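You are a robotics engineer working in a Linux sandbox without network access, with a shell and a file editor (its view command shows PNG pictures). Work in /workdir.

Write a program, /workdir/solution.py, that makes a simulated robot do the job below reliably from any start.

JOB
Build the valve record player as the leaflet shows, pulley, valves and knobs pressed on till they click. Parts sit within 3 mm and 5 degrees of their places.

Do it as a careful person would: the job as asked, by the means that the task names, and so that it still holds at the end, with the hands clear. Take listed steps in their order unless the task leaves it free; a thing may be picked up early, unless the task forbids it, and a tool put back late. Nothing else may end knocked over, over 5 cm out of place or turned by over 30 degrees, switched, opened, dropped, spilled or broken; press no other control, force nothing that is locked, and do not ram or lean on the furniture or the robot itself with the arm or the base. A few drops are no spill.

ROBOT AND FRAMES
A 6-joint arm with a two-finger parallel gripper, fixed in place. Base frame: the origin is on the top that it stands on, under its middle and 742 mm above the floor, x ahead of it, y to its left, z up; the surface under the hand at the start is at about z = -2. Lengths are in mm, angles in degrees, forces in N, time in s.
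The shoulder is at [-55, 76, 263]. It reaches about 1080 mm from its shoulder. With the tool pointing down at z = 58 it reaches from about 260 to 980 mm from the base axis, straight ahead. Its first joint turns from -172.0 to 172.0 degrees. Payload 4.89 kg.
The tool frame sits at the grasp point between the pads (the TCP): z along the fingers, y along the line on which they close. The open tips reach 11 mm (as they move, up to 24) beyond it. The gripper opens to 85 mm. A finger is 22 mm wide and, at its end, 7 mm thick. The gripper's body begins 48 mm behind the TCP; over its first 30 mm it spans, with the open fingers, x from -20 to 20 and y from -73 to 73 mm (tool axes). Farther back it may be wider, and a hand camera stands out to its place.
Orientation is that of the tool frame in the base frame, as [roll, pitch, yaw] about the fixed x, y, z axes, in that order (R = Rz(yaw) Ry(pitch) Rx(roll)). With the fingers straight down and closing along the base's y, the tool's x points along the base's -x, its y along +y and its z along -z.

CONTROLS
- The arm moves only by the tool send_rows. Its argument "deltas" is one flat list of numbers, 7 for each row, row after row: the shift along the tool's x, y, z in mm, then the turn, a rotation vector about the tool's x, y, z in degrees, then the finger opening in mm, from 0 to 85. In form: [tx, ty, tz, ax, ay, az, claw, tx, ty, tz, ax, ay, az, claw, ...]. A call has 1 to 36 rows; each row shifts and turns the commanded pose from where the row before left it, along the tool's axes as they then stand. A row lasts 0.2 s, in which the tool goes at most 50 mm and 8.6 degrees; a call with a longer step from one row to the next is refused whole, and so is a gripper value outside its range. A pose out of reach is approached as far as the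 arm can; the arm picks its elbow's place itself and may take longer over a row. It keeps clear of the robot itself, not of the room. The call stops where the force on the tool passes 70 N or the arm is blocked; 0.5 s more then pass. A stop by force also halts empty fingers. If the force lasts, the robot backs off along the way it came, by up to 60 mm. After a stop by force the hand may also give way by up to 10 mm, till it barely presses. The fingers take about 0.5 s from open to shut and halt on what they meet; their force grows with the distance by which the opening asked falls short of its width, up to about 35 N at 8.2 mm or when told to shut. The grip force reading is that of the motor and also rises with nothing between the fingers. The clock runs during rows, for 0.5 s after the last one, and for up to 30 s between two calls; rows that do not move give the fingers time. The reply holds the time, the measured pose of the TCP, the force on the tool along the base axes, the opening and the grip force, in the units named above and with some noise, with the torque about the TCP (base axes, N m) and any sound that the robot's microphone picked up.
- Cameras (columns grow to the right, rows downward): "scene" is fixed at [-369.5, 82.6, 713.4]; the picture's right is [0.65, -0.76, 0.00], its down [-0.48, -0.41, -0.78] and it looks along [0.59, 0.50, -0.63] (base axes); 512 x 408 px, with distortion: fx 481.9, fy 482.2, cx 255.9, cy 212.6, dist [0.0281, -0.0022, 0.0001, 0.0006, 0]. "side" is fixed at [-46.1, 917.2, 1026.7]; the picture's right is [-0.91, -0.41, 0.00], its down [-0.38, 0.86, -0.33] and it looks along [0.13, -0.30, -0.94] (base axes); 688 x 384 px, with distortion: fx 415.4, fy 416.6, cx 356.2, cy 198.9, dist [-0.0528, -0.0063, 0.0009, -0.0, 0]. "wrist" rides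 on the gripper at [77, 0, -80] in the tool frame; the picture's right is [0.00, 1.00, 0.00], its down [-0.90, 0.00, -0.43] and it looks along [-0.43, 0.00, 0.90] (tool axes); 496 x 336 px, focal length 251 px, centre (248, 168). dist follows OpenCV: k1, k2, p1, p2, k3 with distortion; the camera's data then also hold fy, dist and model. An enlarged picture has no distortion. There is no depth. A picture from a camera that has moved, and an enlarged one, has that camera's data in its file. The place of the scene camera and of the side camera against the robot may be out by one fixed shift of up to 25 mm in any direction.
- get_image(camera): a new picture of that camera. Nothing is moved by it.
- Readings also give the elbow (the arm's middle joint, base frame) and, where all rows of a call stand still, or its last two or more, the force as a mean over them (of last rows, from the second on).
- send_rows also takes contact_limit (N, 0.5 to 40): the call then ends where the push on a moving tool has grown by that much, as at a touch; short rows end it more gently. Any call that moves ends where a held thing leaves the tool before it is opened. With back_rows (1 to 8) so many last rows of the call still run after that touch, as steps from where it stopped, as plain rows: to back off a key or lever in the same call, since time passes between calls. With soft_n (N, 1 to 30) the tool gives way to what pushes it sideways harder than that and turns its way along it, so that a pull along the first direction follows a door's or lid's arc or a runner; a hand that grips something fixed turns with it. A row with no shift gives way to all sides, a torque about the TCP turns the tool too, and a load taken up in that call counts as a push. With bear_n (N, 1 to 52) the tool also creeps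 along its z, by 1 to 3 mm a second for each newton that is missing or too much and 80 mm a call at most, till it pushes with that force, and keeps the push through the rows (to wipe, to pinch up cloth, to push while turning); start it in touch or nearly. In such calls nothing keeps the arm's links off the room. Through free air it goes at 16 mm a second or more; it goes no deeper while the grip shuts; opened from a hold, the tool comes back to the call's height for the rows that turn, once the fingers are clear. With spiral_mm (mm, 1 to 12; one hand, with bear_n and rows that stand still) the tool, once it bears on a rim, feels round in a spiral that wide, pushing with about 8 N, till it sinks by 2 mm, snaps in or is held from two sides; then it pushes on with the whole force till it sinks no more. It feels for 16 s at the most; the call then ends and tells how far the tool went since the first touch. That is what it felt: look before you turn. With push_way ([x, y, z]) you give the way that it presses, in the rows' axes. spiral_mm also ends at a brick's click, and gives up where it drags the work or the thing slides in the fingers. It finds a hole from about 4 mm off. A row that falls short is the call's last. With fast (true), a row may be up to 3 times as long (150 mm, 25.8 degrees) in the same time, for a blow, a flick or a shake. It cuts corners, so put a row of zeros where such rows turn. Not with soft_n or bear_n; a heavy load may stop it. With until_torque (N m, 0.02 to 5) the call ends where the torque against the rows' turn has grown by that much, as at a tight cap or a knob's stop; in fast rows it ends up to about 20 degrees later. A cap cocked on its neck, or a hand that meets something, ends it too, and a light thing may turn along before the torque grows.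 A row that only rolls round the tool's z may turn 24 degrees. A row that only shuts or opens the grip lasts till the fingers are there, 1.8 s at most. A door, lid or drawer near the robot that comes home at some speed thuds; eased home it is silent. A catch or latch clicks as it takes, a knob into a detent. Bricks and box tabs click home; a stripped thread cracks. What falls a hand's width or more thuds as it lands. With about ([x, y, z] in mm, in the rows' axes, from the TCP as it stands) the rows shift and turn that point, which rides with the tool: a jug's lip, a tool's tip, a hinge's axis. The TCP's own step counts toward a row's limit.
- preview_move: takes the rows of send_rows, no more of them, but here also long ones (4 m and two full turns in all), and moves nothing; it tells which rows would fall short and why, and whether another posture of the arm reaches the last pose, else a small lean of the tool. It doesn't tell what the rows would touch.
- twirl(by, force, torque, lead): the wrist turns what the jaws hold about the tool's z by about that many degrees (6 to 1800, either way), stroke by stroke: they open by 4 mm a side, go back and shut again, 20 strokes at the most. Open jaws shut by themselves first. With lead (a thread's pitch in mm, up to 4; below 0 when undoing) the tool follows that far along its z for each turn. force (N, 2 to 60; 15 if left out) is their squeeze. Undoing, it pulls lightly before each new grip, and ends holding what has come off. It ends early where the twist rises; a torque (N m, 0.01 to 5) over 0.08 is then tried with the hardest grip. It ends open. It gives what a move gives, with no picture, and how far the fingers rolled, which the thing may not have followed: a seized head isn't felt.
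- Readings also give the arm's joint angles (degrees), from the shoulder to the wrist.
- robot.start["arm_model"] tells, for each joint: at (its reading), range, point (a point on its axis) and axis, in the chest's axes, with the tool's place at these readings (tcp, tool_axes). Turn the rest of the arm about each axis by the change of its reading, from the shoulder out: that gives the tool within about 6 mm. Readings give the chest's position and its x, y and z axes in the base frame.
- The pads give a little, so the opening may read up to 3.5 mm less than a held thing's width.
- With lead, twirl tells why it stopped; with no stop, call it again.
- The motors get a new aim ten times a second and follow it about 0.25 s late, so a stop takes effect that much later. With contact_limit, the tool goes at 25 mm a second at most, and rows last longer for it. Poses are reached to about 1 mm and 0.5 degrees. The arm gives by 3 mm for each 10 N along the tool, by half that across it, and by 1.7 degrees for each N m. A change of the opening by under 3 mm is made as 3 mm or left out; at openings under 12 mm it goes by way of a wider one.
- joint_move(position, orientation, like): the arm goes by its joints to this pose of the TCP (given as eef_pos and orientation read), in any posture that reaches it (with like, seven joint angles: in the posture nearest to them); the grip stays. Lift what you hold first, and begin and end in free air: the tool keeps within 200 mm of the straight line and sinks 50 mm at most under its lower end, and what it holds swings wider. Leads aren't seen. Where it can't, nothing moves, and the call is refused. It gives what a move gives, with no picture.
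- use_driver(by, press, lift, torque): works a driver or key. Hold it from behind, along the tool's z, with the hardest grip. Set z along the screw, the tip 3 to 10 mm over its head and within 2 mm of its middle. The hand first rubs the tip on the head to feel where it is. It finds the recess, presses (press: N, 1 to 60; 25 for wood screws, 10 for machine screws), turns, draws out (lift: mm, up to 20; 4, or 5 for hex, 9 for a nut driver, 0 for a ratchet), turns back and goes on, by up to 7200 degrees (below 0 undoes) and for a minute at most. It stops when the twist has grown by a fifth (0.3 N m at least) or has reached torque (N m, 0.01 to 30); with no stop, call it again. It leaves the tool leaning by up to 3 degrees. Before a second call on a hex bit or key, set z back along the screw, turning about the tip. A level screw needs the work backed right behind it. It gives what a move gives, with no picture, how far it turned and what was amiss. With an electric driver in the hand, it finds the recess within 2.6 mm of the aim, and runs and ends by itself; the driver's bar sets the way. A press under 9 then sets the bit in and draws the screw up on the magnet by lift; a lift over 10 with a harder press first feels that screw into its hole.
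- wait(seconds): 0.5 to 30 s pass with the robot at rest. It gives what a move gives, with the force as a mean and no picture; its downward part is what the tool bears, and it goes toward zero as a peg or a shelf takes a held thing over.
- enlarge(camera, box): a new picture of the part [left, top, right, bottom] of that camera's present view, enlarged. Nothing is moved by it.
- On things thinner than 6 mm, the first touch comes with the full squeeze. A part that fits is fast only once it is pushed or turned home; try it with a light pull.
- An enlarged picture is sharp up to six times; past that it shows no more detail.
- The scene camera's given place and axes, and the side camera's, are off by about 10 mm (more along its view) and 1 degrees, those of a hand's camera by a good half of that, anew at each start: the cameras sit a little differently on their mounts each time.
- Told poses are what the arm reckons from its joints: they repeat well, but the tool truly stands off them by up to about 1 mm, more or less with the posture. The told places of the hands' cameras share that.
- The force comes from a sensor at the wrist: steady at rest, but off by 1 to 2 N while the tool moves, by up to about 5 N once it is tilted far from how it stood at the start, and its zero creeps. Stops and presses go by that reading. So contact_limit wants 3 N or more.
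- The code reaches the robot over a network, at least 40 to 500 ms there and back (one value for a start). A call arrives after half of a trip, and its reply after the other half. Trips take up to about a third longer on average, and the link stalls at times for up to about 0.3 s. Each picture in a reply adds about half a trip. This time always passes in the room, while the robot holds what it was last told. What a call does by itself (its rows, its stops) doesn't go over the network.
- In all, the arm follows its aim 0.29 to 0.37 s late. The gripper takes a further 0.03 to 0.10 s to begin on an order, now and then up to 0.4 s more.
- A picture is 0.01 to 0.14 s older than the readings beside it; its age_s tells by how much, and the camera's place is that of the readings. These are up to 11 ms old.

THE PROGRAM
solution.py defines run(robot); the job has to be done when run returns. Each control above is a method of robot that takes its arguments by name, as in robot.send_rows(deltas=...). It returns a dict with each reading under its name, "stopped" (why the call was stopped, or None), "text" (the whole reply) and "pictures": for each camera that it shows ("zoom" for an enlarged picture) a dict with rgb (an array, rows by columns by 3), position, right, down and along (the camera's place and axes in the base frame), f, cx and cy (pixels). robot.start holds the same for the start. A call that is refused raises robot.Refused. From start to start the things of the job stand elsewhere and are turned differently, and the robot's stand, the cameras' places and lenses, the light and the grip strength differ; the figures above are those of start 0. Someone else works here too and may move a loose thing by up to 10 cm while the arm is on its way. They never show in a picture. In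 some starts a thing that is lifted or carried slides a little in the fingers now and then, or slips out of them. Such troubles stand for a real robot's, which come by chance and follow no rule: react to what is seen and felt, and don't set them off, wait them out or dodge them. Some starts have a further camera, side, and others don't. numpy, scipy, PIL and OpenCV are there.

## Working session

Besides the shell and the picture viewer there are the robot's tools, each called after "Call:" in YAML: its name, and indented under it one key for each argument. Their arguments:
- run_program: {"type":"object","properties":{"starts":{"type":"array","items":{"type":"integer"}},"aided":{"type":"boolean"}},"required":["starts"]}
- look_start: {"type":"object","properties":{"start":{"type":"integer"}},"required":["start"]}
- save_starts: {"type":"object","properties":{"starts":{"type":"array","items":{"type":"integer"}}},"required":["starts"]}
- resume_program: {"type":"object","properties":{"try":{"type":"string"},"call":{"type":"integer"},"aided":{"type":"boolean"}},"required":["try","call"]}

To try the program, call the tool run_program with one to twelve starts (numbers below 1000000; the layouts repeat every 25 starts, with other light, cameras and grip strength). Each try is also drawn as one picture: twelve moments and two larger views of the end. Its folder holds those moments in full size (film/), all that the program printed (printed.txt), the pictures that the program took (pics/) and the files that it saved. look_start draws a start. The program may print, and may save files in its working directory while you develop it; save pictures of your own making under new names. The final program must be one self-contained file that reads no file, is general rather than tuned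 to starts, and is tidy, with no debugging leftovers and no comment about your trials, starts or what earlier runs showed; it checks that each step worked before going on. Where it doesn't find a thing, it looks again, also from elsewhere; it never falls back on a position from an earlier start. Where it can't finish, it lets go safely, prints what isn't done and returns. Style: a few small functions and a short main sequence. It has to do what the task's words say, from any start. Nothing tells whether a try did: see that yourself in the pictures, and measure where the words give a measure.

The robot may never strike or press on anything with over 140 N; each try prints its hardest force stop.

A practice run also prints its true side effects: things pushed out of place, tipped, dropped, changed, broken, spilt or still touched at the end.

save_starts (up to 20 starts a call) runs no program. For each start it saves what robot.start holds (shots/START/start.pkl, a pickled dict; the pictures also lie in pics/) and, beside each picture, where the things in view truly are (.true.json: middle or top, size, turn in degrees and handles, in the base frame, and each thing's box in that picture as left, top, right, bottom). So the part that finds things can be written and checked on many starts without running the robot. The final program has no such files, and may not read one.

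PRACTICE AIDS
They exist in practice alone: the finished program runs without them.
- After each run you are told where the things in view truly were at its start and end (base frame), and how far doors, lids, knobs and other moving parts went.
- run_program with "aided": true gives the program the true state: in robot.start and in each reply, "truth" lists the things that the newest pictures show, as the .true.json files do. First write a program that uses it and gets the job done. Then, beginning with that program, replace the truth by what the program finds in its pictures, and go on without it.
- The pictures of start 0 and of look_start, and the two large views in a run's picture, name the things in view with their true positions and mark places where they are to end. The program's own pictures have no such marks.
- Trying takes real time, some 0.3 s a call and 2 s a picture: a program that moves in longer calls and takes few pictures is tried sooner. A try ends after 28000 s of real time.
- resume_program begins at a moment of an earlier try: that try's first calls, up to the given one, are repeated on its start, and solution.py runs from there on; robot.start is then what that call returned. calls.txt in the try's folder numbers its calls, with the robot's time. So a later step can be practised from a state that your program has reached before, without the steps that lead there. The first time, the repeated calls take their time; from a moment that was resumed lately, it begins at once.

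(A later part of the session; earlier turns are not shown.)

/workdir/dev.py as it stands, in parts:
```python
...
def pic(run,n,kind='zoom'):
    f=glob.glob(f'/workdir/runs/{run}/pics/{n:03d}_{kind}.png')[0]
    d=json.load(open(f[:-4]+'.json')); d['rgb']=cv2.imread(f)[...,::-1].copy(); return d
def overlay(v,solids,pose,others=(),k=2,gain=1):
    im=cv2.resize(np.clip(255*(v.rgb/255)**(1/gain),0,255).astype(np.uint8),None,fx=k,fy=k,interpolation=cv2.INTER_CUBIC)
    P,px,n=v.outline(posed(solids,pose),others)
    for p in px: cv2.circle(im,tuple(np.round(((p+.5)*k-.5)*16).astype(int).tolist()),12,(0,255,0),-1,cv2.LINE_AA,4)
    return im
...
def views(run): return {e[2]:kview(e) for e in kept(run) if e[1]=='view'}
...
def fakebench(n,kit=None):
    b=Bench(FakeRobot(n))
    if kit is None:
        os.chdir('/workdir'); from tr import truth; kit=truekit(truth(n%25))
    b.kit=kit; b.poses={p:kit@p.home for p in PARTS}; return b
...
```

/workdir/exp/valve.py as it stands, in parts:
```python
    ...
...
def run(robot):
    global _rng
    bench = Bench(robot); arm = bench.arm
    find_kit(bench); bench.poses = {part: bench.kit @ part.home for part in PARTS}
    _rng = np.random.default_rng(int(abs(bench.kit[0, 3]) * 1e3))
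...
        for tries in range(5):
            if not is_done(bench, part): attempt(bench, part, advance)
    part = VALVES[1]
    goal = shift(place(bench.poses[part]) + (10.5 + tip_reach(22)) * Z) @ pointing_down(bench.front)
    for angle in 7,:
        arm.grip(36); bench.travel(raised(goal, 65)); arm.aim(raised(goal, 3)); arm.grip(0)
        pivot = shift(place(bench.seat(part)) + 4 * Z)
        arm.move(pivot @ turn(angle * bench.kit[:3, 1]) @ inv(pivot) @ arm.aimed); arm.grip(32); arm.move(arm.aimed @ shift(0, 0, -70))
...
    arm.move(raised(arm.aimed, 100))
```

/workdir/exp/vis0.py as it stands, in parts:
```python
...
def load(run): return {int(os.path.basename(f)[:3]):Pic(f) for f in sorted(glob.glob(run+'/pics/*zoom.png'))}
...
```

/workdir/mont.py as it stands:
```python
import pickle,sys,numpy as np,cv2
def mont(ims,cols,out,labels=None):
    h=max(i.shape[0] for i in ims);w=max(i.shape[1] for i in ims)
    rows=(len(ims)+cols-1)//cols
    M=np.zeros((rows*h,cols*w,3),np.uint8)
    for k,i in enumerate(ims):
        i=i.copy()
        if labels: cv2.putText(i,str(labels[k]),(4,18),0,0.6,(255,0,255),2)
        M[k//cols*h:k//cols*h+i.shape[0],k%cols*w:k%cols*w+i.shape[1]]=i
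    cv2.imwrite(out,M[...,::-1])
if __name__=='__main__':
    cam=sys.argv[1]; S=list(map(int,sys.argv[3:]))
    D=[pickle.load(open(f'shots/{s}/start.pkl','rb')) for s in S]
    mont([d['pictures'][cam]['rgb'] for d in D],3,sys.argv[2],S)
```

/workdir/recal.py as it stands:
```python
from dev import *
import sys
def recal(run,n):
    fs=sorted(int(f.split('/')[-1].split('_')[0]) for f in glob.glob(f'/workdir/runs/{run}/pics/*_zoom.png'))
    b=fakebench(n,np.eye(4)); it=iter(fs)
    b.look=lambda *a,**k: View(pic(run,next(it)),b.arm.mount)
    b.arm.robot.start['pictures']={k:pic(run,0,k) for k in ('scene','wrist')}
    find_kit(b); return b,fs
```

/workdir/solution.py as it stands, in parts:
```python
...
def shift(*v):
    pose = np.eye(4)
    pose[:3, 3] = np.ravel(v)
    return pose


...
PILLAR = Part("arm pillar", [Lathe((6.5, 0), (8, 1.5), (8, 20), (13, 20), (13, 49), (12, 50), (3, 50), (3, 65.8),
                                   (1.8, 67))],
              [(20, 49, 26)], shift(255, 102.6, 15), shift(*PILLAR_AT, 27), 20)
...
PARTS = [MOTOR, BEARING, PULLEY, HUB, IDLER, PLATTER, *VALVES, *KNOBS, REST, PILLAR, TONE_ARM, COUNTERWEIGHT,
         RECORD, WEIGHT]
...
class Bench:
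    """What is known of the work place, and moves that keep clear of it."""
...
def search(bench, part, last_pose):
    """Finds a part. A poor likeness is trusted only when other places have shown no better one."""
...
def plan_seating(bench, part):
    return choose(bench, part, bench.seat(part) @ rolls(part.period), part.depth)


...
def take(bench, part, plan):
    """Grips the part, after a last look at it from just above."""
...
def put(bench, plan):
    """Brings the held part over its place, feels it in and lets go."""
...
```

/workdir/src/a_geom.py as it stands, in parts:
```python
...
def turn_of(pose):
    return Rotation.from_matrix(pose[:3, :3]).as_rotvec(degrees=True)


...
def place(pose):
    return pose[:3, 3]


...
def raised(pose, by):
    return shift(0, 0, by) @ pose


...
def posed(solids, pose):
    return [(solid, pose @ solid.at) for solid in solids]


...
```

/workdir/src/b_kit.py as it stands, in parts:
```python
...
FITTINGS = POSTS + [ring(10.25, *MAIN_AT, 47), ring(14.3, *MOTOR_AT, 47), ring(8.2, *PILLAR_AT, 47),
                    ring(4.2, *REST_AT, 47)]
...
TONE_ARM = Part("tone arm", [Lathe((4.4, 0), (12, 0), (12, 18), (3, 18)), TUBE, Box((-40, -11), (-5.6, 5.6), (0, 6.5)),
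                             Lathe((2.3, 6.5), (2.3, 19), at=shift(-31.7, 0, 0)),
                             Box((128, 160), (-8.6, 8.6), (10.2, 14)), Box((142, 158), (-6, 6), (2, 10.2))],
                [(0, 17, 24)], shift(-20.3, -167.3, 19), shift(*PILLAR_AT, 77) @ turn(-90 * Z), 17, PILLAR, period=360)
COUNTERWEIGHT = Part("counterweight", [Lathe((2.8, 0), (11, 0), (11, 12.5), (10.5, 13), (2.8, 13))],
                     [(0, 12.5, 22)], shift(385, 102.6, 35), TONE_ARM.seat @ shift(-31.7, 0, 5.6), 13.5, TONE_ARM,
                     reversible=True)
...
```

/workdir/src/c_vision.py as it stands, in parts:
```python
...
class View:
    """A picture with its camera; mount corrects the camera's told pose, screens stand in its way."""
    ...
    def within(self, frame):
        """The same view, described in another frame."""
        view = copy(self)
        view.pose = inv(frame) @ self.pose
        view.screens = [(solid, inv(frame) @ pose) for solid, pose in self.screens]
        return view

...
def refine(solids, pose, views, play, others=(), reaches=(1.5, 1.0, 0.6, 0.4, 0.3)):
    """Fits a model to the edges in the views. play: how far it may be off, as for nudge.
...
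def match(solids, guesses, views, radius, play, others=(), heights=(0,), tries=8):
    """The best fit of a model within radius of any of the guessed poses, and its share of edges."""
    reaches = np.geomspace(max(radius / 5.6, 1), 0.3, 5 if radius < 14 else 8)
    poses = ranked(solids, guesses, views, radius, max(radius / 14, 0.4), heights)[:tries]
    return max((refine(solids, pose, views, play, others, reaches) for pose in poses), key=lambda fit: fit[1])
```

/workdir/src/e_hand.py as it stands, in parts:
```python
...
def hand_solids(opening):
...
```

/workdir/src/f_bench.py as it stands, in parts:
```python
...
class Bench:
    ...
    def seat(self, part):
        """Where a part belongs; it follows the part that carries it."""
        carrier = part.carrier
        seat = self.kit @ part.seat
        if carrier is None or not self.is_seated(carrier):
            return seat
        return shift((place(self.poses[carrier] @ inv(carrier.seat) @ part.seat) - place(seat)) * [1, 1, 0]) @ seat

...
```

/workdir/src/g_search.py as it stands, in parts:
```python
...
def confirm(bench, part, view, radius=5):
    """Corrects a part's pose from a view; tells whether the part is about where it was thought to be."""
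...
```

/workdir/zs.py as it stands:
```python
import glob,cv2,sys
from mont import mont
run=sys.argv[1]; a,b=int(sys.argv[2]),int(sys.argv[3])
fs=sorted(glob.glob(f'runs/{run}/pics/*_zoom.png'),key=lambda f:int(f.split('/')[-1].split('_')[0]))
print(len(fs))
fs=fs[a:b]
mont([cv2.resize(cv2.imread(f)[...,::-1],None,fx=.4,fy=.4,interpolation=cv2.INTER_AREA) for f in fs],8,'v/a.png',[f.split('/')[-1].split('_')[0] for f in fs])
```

View /workdir/v/a.png

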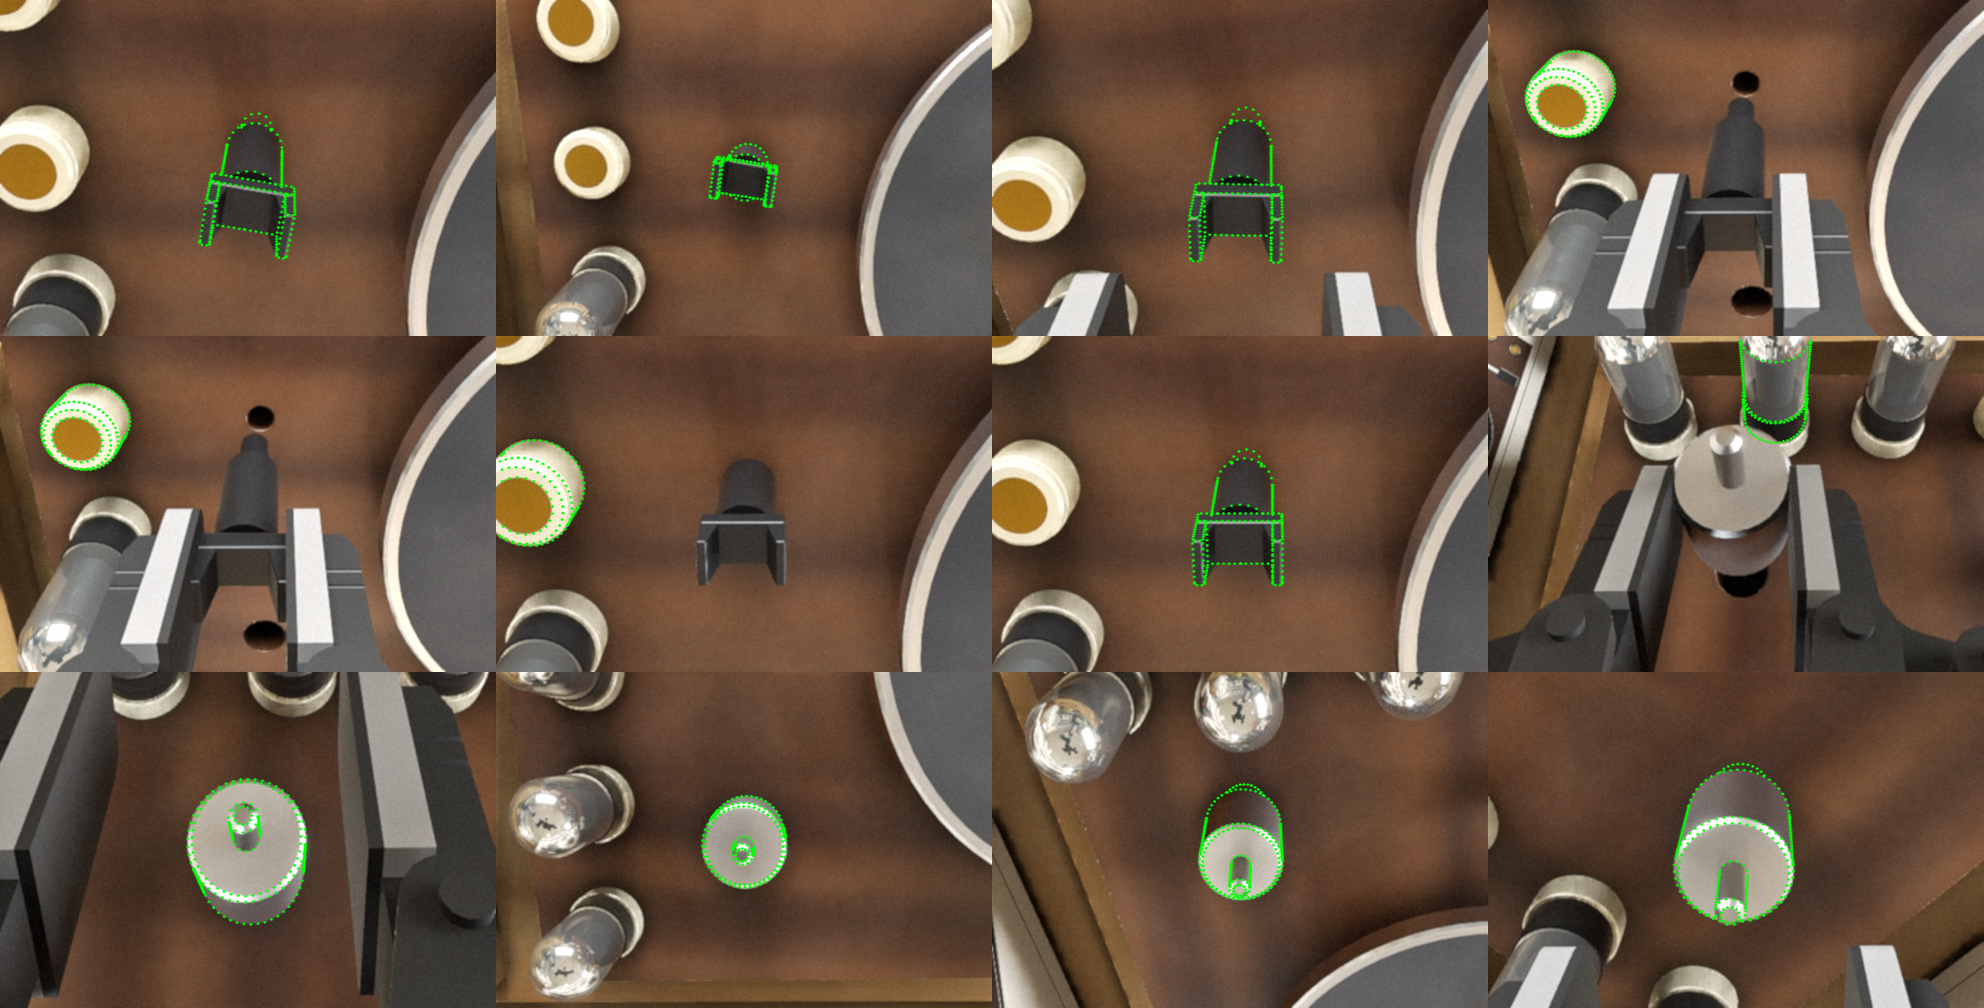

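```bash
cd /workdir && cat exp/valve.py | head -30; cat mk.sh; python3 - <<'E'
import pickle
kit,mount=pickle.load(open('/workdir/v/cal221.pkl','rb'))
open('/workdir/exp/pillar.py','w').write(f'''

def run(robot):
    bench = Bench.__new__(Bench)
    first = robot.get_image(camera="wrist")
    robot.start.update({{k: v for k, v in first.items() if k not in robot.start or k == "pictures"}})
    print(list(robot.start))
    bench = Bench(robot)
    bench.arm.claw = bench.arm.opening
    bench.kit, bench.arm.mount = np.array({kit.tolist()}), np.array({mount.tolist()})
    k = PARTS.index(PILLAR)
    bench.poses = {{p: bench.kit @ (p.seat if i < k else p.home) for i, p in enumerate(PARTS)}}
    bench.clicked = set(p for p in PARTS if p.clicks)
    bench.poses.pop(PILLAR)
    search(bench, PILLAR, bench.kit @ shift(60, -305, -20))
    def tr(when):
        for t in robot.get_image(camera="scene").get("truth", []):
            if t["name"] in ("arm rest", "spindle hub", "arm pillar", "platter") or "plinth" in t["name"]: say("TRUTH", when, t["name"], t.get("centre"), t.get("yaw"), t.get("tilt"))
    tr("before")
    plan = plan_seating(bench, PILLAR)
    take(bench, PILLAR, plan)
    old = bench.arm.read
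    def read(reply, aimed=None):
        r = old(reply, aimed); tr("step"); return r
    bench.arm.read = read
    put(bench, plan)
''')
E
cat src/*.py exp/pillar.py > solution.py
```

```text
_see_target = see_target
def see_target(bench, plan):
    _see_target(bench, plan)
    a = _rng.uniform(0, 2 * np.pi); plan.target = shift(0.7 * np.cos(a), 0.7 * np.sin(a), 0) @ plan.target
def run(robot):
    global _rng
    bench = Bench(robot); arm = bench.arm
    find_kit(bench); bench.poses = {part: bench.kit @ part.home for part in PARTS}
    _rng = np.random.default_rng(int(abs(bench.kit[0, 3]) * 1e3))
    for part in VALVES:
        for tries in range(5):
            if not is_done(bench, part): attempt(bench, part, advance)
    part = VALVES[1]
    goal = shift(place(bench.poses[part]) + (10.5 + tip_reach(22)) * Z) @ pointing_down(bench.front)
    for angle in 7,:
        arm.grip(36); bench.travel(raised(goal, 65)); arm.aim(raised(goal, 3)); arm.grip(0)
        pivot = shift(place(bench.seat(part)) + 4 * Z)
        arm.move(pivot @ turn(angle * bench.kit[:3, 1]) @ inv(pivot) @ arm.aimed); arm.grip(32); arm.move(arm.aimed @ shift(0, 0, -70))
        lean_log(bench, part, "bent%d" % angle); straighten(bench, part)
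    arm.move(raised(arm.aimed, 100))
cat $(ls src/*.py | grep -v zdebug) | grep -v '# DBG$' > solution.py
python3 -c "import solution" && wc -l solution.py && grep -n -E "DBG|say\(|show\(|keep\(|_STATE|truth|open\(" solution.py; awk 'length>124' solution.py
```

Call:
resume_program:
  try: "040_start221"
  call: 1058
  aided: true

```text
start 221: the program ran to its end; ended at 1449 s after 60 calls; force stops 0; side effects: none; picture: runs/041_start221/film.png
truly, at the start (base frame, mm): main bearing middle [-14.0, 545.0, 13.0], turned -86.0 degrees; spindle hub middle [95.0, 530.0, 32.0], turned 107.0 degrees; drive motor middle [71.0, 387.0, 60.0], turned -84.0 degrees; vinyl single middle [242.0, 974.0, 48.0], turned -84.0 degrees; idler wheel middle [133.0, 460.0, 41.0], turned -84.0 degrees; arm pillar middle [394.0, 579.0, 11.0], turned 6.0 degrees; platter middle [55.0, 954.0, 34.0], turned -84.0 degrees; record weight middle [217.0, 338.0, 45.0], turned -84.0 degrees; tone arm middle [50.0, 667.0, 29.0], turned 6.0 degrees; arm rest middle [349.0, 418.0, 50.0], turned -84.0 degrees; counterweight middle [356.0, 353.0, 42.0], turned -84.0 degrees; motor pulley middle [78.0, 323.0, 41.0], turned -84.0 degrees; radio valve middle [272.0, 475.0, 58.0], turned -84.0 degrees; radio valve middle [279.0, 410.0, 58.0], turned -84.0 degrees; radio valve middle [286.0, 346.0, 58.0], turned -84.0 degrees; control knob middle [203.0, 467.0, 43.0], turned -84.0 degrees
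truly, at the end (base frame, mm): main bearing middle [213.0, 726.0, 40.0], turned -98.0 degrees; spindle hub middle [212.0, 726.0, 65.0], turned 16.0 degrees; drive motor middle [289.0, 823.0, 48.0], turned -54.0 degrees; vinyl single middle [242.0, 975.0, 48.0], turned -84.0 degrees; idler wheel middle [283.0, 799.0, 67.0], turned -39.0 degrees; arm pillar middle [293.0, 611.0, 61.0], turned -119.0 degrees; platter middle [212.0, 726.0, 74.0], turned -159.0 degrees; record weight middle [217.0, 338.0, 45.0], turned -84.0 degrees; tone arm middle [50.0, 667.0, 29.0], turned 6.0 degrees; arm rest middle [198.0, 601.0, 62.0], turned -84.0 degrees; counterweight middle [356.0, 353.0, 42.0], turned -84.0 degrees; motor pulley middle [289.0, 823.0, 67.0], turned -54.0 degrees; radio valve middle [329.0, 563.0, 80.0], turned -84.0 degrees; radio valve middle [288.0, 558.0, 80.0], turned -84.0 degrees; radio valve middle [246.0, 554.0, 80.0], turned -84.0 degrees; control knob middle [202.0, 549.0, 58.0], turned -84.0 degrees
['stopped', 'text', 'time_s', 'eef_pos', 'orientation', 'wrist_force', 'torque', 'opening', 'gripper_force', 'joint angles', 'elbow', 'chest position', 'chest axes', '3.28 times; it has an f, cx and cy of its own', 'truth', 'pictures', 'arm_model', 'taken']
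```

```bash
cd /workdir && grep -v -E "TRUTH.*(platter|rest|pillar)" runs/041_start221/log.txt | cut -c1-190 | tail -50
```

```text
1323.0     . [-49.7 636.6 159.1] [-0.62  0.34  0.06] 25.3 0.0 
1327.5     . [-85.8 622.9 162.6] [-0.84  0.81  0.65] 25.3 0.1 
1327.5 examined [  31.69 -313.26   18.62] 80.12 5.49 0.08 true (-72.5 8.2 -7.6) tilt 90
1327.5   view 1 examine arm pillar 0.08 real 1716
1327.5   view 2 examine arm pillar 0.08 real 1716
1350.0     . [-54.5 634.9 298.4] [-0.42  0.08  0.01] 25.3 0.0 
1350.0   view 3 overview arm pillar 0 real 1734
1350.0 leads [(0.27, array([ -32., -307.,   18.])), (0.27, array([ -43., -305.,   18.])), (0.18, array([ 226., -209.,   27.])), (0.16, array([ -32., -282.,   18.]))]
1356.4     . [-60.6 727.9 163.7] [-0.97  0.43  0.16] 25.3 0.0 
1361.0     . [-97.2 714.8 167.5] [-0.22  1.29  0.36] 25.3 0.1 
1361.0 examined [ -40.72 -304.85   11.16] 89.33 -0.7 0.7 true (-0.1 -0.2 -0.2) tilt 90
1361.0   view 4 examine arm pillar 0.7 real 1775
1361.0   view 5 examine arm pillar 0.7 real 1775
1361.0 TRUTH before spindle hub [212.0, 726.0, 65.0] 16.0 0
1361.0 plan arm pillar cost 52.0 w 26.0 tip [ 0.    0.   41.03] short 6 (33, -86) (60, 90) depth 20 tilt 0
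1410.2     . [-97.2 714.8 167.5] [-0.29  1.35  0.36] 40.0 0.0 
1417.9     . [-91.2 751.   66.5] [-1.1 -0.6 -0.6] 40.0 0.1 
1417.9   view 6 arm pillar 0.73 real 1824
1417.9    off [  -7.81 -304.93   10.76] [-0.58  0.12 -0.  ] true (0.4 -0.1 -0.1) tilt 90
1419.3     . [-91.5 752.3  52.5] [-0.9  0.4  0.1] 40.0 0.0 
1421.2     . [-91.4 752.1  31. ] [-0.1  0.1  0.2] 40.0 0.1 
1422.2     . [-91.4 752.2  31.1] [-0.3  0.   0.2] 40.0 0.1 
1422.2       aim [-0.16 -0.19 -0.05]
1424.1     . [-91.5 752.2  31.2] [-0.06  0.02  0.27] 25.6 38.1 
1432.3     . [290.3 631.3 117.8] [-0.2  0.7 -1.5] 25.6 38.5 
1432.3 TRUTH step spindle hub [212.0, 726.0, 65.0] 16.0 0
1432.3    target [ 0.52  0.8  -0.  ] 0.85
1432.3    in hand [ 0.75 -0.19  0.  ] [-0.   -0.03 -0.14] 0.65 true (-0.1 -0.3 0.6) tilt 1
1432.3   view 7 held arm pillar 0.65 real 1840
1435.3     . [290.5 633.3 101.6] [-0.1  0.8 -2.3] 25.6 38.6 
1435.3 TRUTH step spindle hub [212.0, 726.0, 65.0] 16.0 0
1436.7     . [290.6 633.2 101.5] [-0.1  0.6 -2.3] 25.6 38.3 
1436.7 TRUTH step spindle hub [212.0, 726.0, 65.0] 16.0 0
1438.1     . [290.6 633.2 101.5] [-0.2  0.4 -2.2] 25.6 37.9 
1438.1 TRUTH step spindle hub [212.0, 726.0, 65.0] 16.0 0
1439.5     . [290.9 631.8 101.1] [ 0.   0.9 -2.2] 25.6 38.3 
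1439.5 TRUTH step spindle hub [212.0, 726.0, 65.0] 16.0 0
1439.5       aim [-0.18  0.98  0.23]
1441.7     . [290.7 631.8  93.8] [-0.8  0.5 -1.9] 25.6 37.8 
1441.7 TRUTH step spindle hub [212.0, 726.0, 65.0] 16.0 0
1441.7    entered 5.53 [-0.8  0.5 -1.9] spiral 0
1443.7     . [290.7 631.9  84.8] [-0.7  0.2 -2.5] 25.6 37.9 
1443.7 TRUTH step spindle hub [212.0, 726.0, 65.0] 16.0 0
1443.7    left [-0.02 -0.88  5.47] [-0.7  0.2 -2.5]
1445.1     . [290.7 631.9  84.9] [-0.7  0.4 -2.4] 25.6 37.9 
1445.1 TRUTH step spindle hub [212.0, 726.0, 65.0] 16.0 0
1446.7     . [290.6 631.9  84.8] [-0.56  0.43 -1.91] 33.6 0.2 
1446.7 TRUTH step spindle hub [212.0, 726.0, 65.0] 16.0 0
1448.7     . [290.7 632.  161.8] [ 0.  -0.4 -2. ] 33.6 0.1 
1448.7 TRUTH step spindle hub [212.0, 726.0, 65.0] 16.0 0
```

```bash
cd /workdir && cat > t.py <<'E'
from recal import *
run='040_start221'
kit,mount=pickle.load(open('v/cal221.pkl','rb'))
V=views('041_start221'); r=V[7]; eye=inv(r.hand)@r.told
hold=inv(r.hand)@r.fit
print('replay hand',place(r.hand),'pillar',place(r.fit),r.fit[:3,2])
ims=[overlay(r,PILLAR.solids,r.fit,k=1.5)]
for n in (1115,1123,1124,1132):
    v=View(pic(run,n),mount); hand=v.told@inv(eye); print(n,place(hand).round(1),hand[:3,2].round(2))
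    v.screens=posed(hand_solids(26)[4:],hand)
    if n==1123:
        k,s=refine(FITTINGS,kit,[v],(1,1,.01,1e-3,1e-3,1e-3),posed(PILLAR.solids,hand@hold)); print('target',place(k-kit),s); ims.append(overlay(v,FITTINGS,k,k=1.5))
    if n==1124:
        f,s=match(PILLAR.solids,[hold],[v.within(hand)],2.4,(1,1,.1,.2,.5,2)); print('held',place(f-hold),s,place(hand@f),(hand@f)[:3,2]); ims.append(overlay(v,PILLAR.solids,hand@f,k=1.5))
    if n==1115:
        ims.append(cv2.resize(v.rgb.astype(np.uint8),None,fx=1.5,fy=1.5))
mont(ims,2,'v/a.png')
E
python3 t.py 2>&1 | tail -32; ls runs/040_start221/film
```

```text
replay hand [290.3 631.3 117.8] pillar [293.03 609.99  65.51] [-0.  0.  1.]
1115 [-91.6 748.9  66.9] [-0.16 -0.53 -0.83]
1123 [289.6 631.2 115.2] [ 0.1  -0.86 -0.5 ]
target [ 0.46  0.8  -0.  ] 0.92384064
1124 [289.6 631.3 115.2] [ 0.1  -0.86 -0.5 ]
held [ 0.54 -0.22 -0.  ] 0.6103808 [292.38 609.73  63.34] [-0.  0.  1.]
1132 [290.4 632.8 162.8] [ 0.1  -0.86 -0.5 ]
00_0s.png
01_41s.png
02_103s.png
03_202s.png
04_341s.png
05_519s.png
06_756s.png
07_1044s.png
08_1429s.png
09_1669s.png
10_1963s.png
11_2256s.png
```

View /workdir/v/a.png

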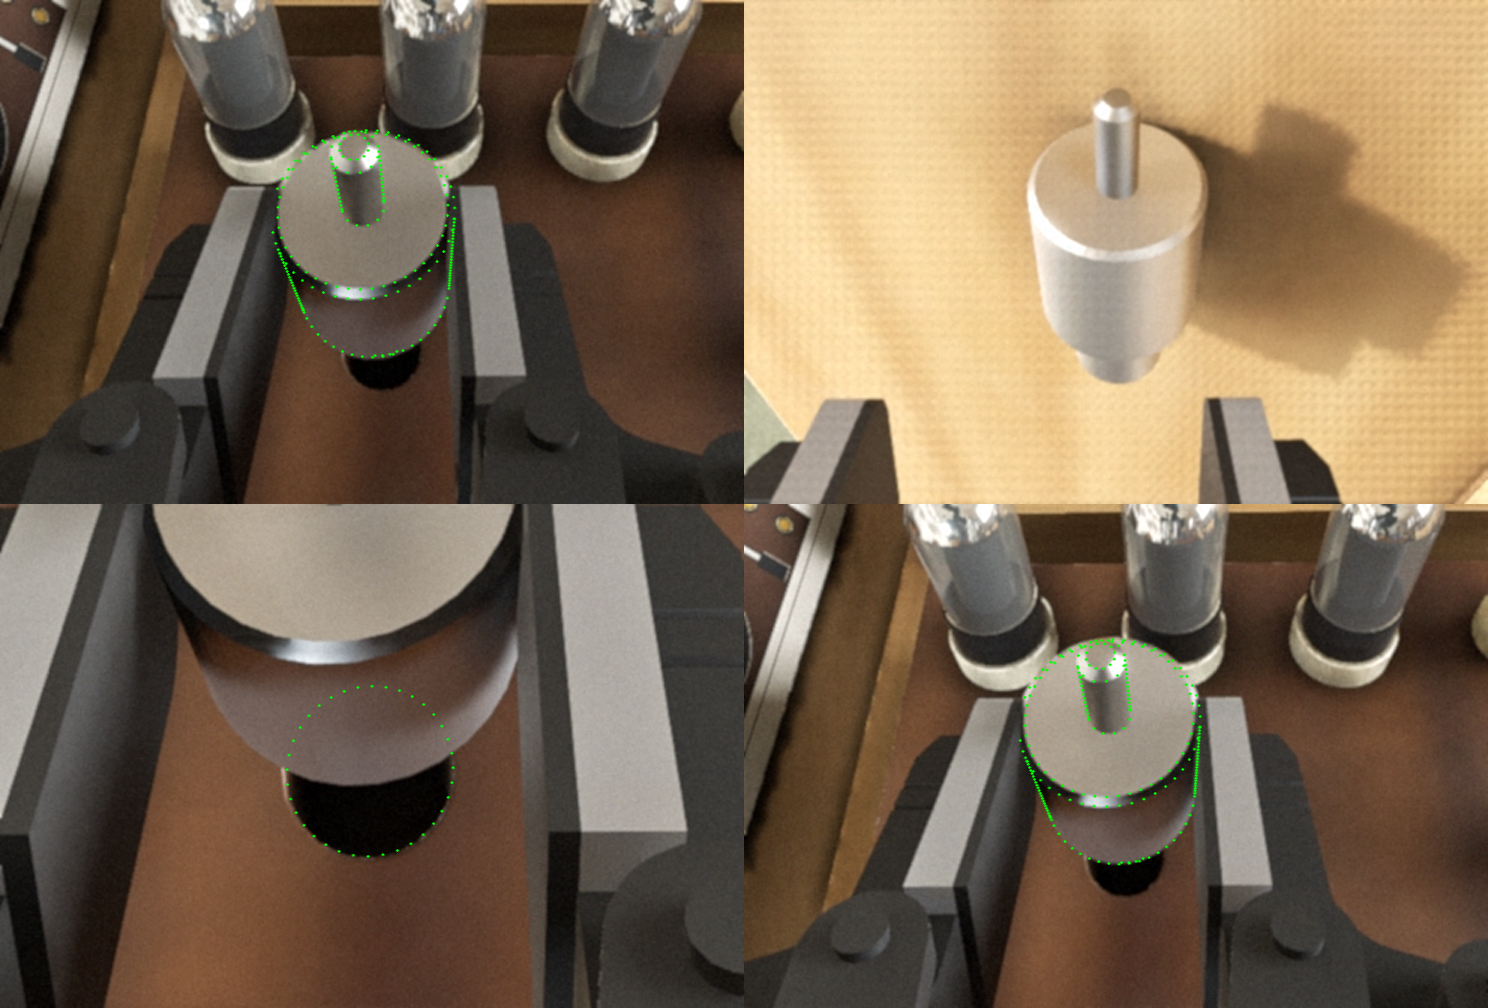

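```bash
cd /workdir && cp old/final_040.py solution.py; cat runs/040_start212/printed.txt; n=$(ls runs/040_start212/pics/*_zoom.png | wc -l); python3 zs.py 040_start212 $((n-64)) $n
```

```text
Setback with the drive motor: the drive motor has been moved.
Setback with the counterweight: the counterweight lies where the hand cannot take it.
Setback with the counterweight: the counterweight has been moved.
Setback with the counterweight: the counterweight has been moved.
The record player is built.
191
```

View /workdir/v/a.png

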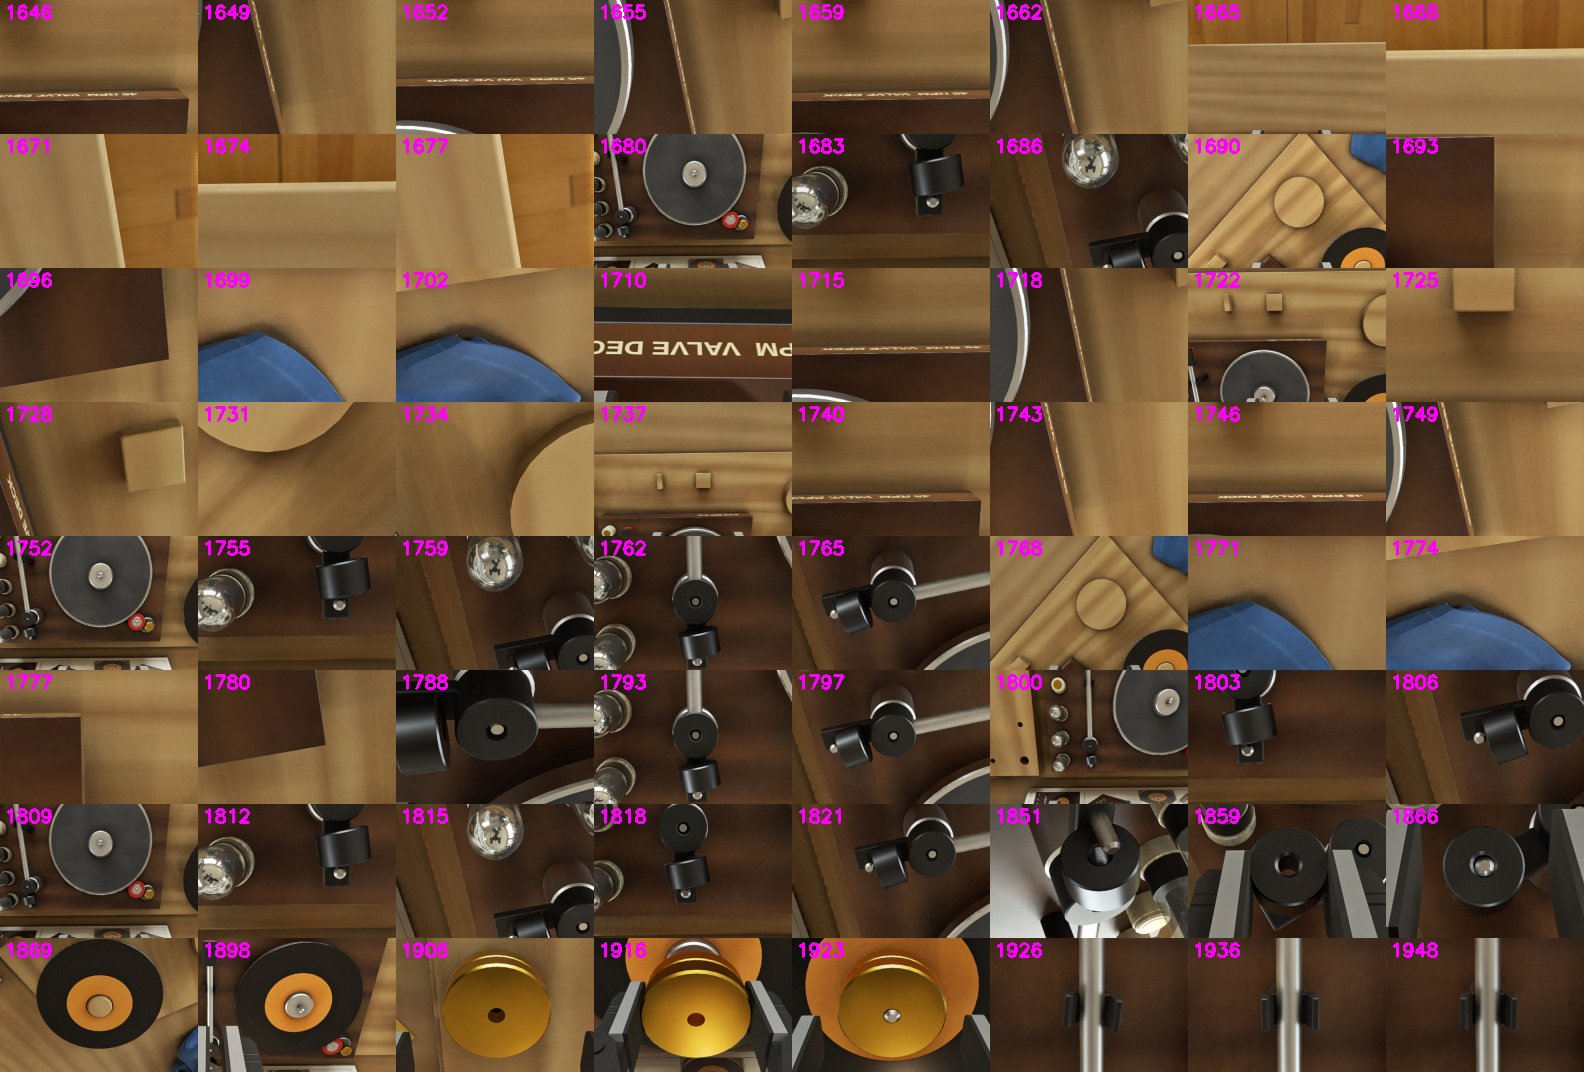

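```bash
cd /workdir && python3 zs.py 040_start212 87 127
```

```text
191
```

View /workdir/v/a.png

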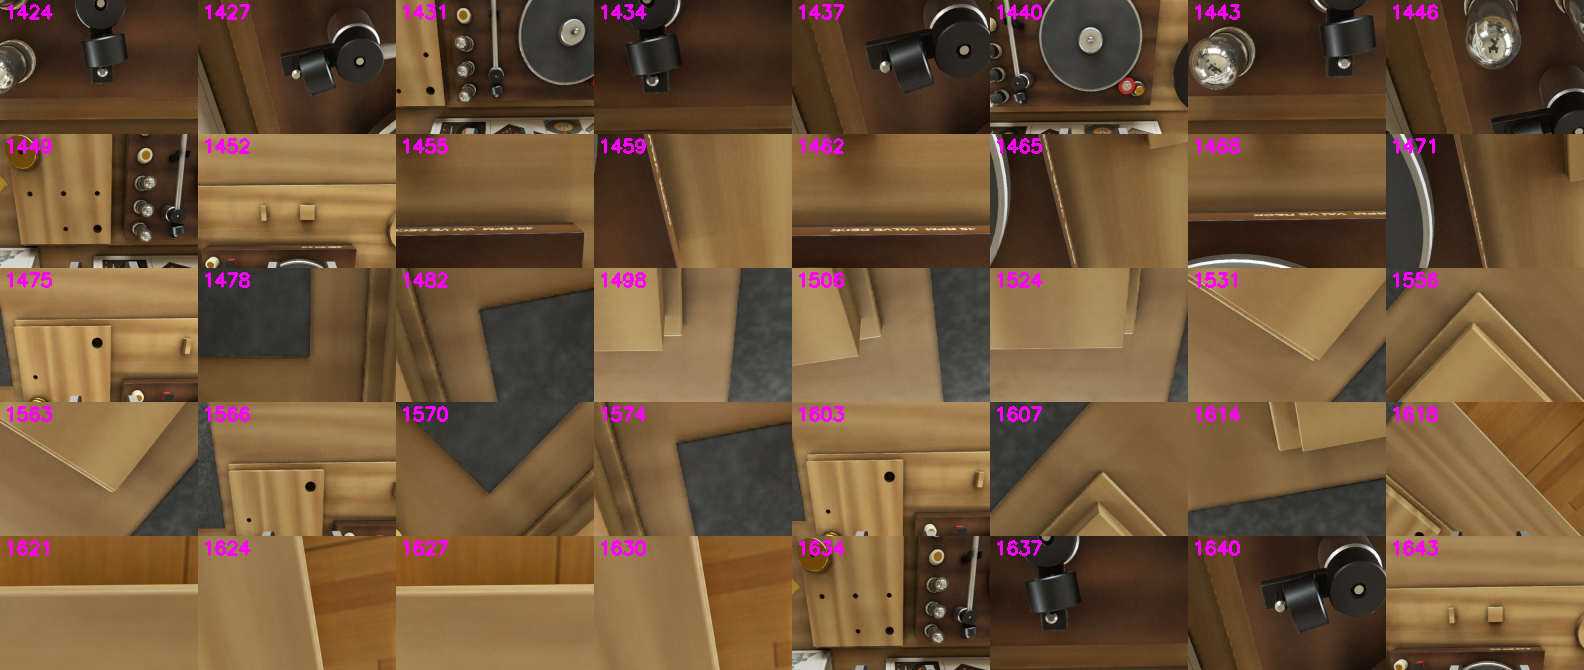

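```bash
cd /workdir && sed -i 's/fx=.4,fy=.4/fx=K,fy=K/; s/,8,.v/,int(3.3\/K),'"'"'v/; s/^print(len(fs))/K=float(sys.argv[4]) if sys.argv[4:] else .4/' zs.py && python3 zs.py 040_start212 76 88 0.8; ls runs/040_start212/pics | grep -c . ; grep -n -v -E "preview_move|send_rows|enlarge|joint_move" runs/040_start212/calls.txt | head
```

```text
388
```

View /workdir/v/a.png

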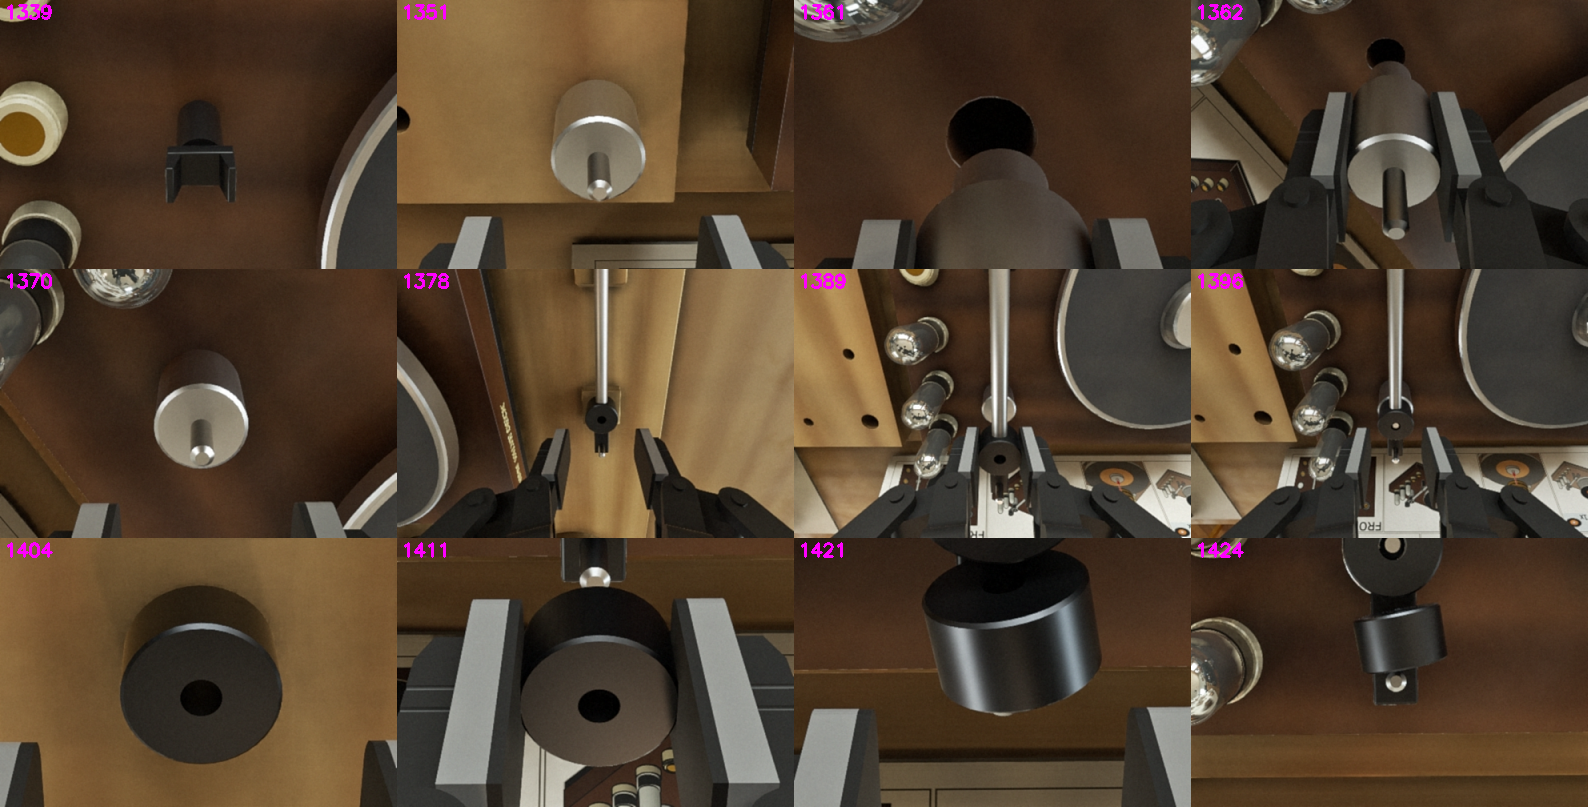

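```bash
cd /workdir && cat > t.py <<'E'
from recal import *
run='040_start212'
if not os.path.exists('v/cal212.pkl'):
    b,fs=recal(run,212); pickle.dump((b.kit,b.arm.mount),open('v/cal212.pkl','wb'))
kit,mount=pickle.load(open('v/cal212.pkl','rb'))
b=fakebench(212,kit); b.arm.mount=mount
j=pic(run,0,'wrist')
eye=b.arm.eye
def V(n,op):
    v=View(pic(run,n),mount); v.hand=v.told@inv(eye); v.screens=posed(hand_solids(op)[4:],v.hand); return v
k=PARTS.index(COUNTERWEIGHT)
b.poses={p:kit@(p.seat if i<k else p.home) for i,p in enumerate(PARTS)}
def true_off(*a): return ''
import dev; dev.true_off=true_off
confirm(b,PILLAR,V(1370,33)); b.poses[TONE_ARM]=b.seat(TONE_ARM)
v0=V(1396,31); confirm(b,TONE_ARM,v0); print('yaw',turn_of(inv(kit@TONE_ARM.seat)@b.poses[TONE_ARM]))
print('seat',place(inv(kit)@b.seat(COUNTERWEIGHT)))
ims=[overlay(v0,TONE_ARM.solids,b.poses[TONE_ARM],k=4,gain=1.5)[400:1072,500:1492]]
v=V(1411,22); f,s=match(COUNTERWEIGHT.solids,[raised(b.seat(COUNTERWEIGHT),31.5)],[v],3,(1,1,1,.2,.5,2)); print('held',place(inv(kit)@f),s, 'hand',place(inv(kit)@v.hand))
ims.append(overlay(v,COUNTERWEIGHT.solids,f,gain=1.5)); ims.append(overlay(v,TONE_ARM.solids,b.poses[TONE_ARM],gain=1.5))
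v=V(1424,29); ims.append(overlay(v,TONE_ARM.solids,b.poses[TONE_ARM],gain=1.5))
print('after',place(inv(kit)@V(1421,29).hand))
mont(ims,2,'v/a.png')
E
python3 t.py 2>&1 | grep -v adjust| tail -12; grep -n -A16 -E "^13(5[5-9]|6[0-9]) .*enlarge" runs/040_start212/calls.txt | head -0; awk '/enlarge/{n++} n>=84 && n<=87' runs/040_start212/calls.txt | tr '\n' ';'
```

```text
kit 0.6826657652854919
   off [121.36  67.85  27.  ] [-0.24  0.55  0.  ] true 
   off [121.27  67.27  77.  ] [-0.1  -0.58  0.  ] true 
yaw [-0.  -0.   0.1]
seat [121.21  98.97  82.6 ]
held [121.03 100.05 113.95] 0.8165998 hand [121.36  99.47 139.86]
after [121.4   98.45 136.63]
1340 1459.3 s enlarge;1341 1460.7 s preview_move;1342 1461.1 s preview_move;1343 1461.5 s preview_move;1344 1461.8 s preview_move;1345 1463.5 s send_rows;1346 1463.9 s preview_move;1347 1467.5 s send_rows;1348 1467.9 s enlarge;1349 1469.4 s joint_move;1350 1471.4 s send_rows;1351 1472.6 s joint_move;1352 1474.2 s send_rows;1353 1474.6 s preview_move;1354 1479.2 s send_rows;1355 1479.5 s enlarge;1356 1481.4 s joint_move;1357 1482.9 s send_rows;1358 1484.3 s send_rows;1359 1485.8 s send_rows;1360 1488.0 s send_rows;1361 1490.0 s send_rows;1362 1491.5 s send_rows;1363 1493.1 s send_rows;1364 1494.8 s send_rows;1365 1495.1 s enlarge;1366 1495.7 s preview_move;1367 1498.1 s send_rows;
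```

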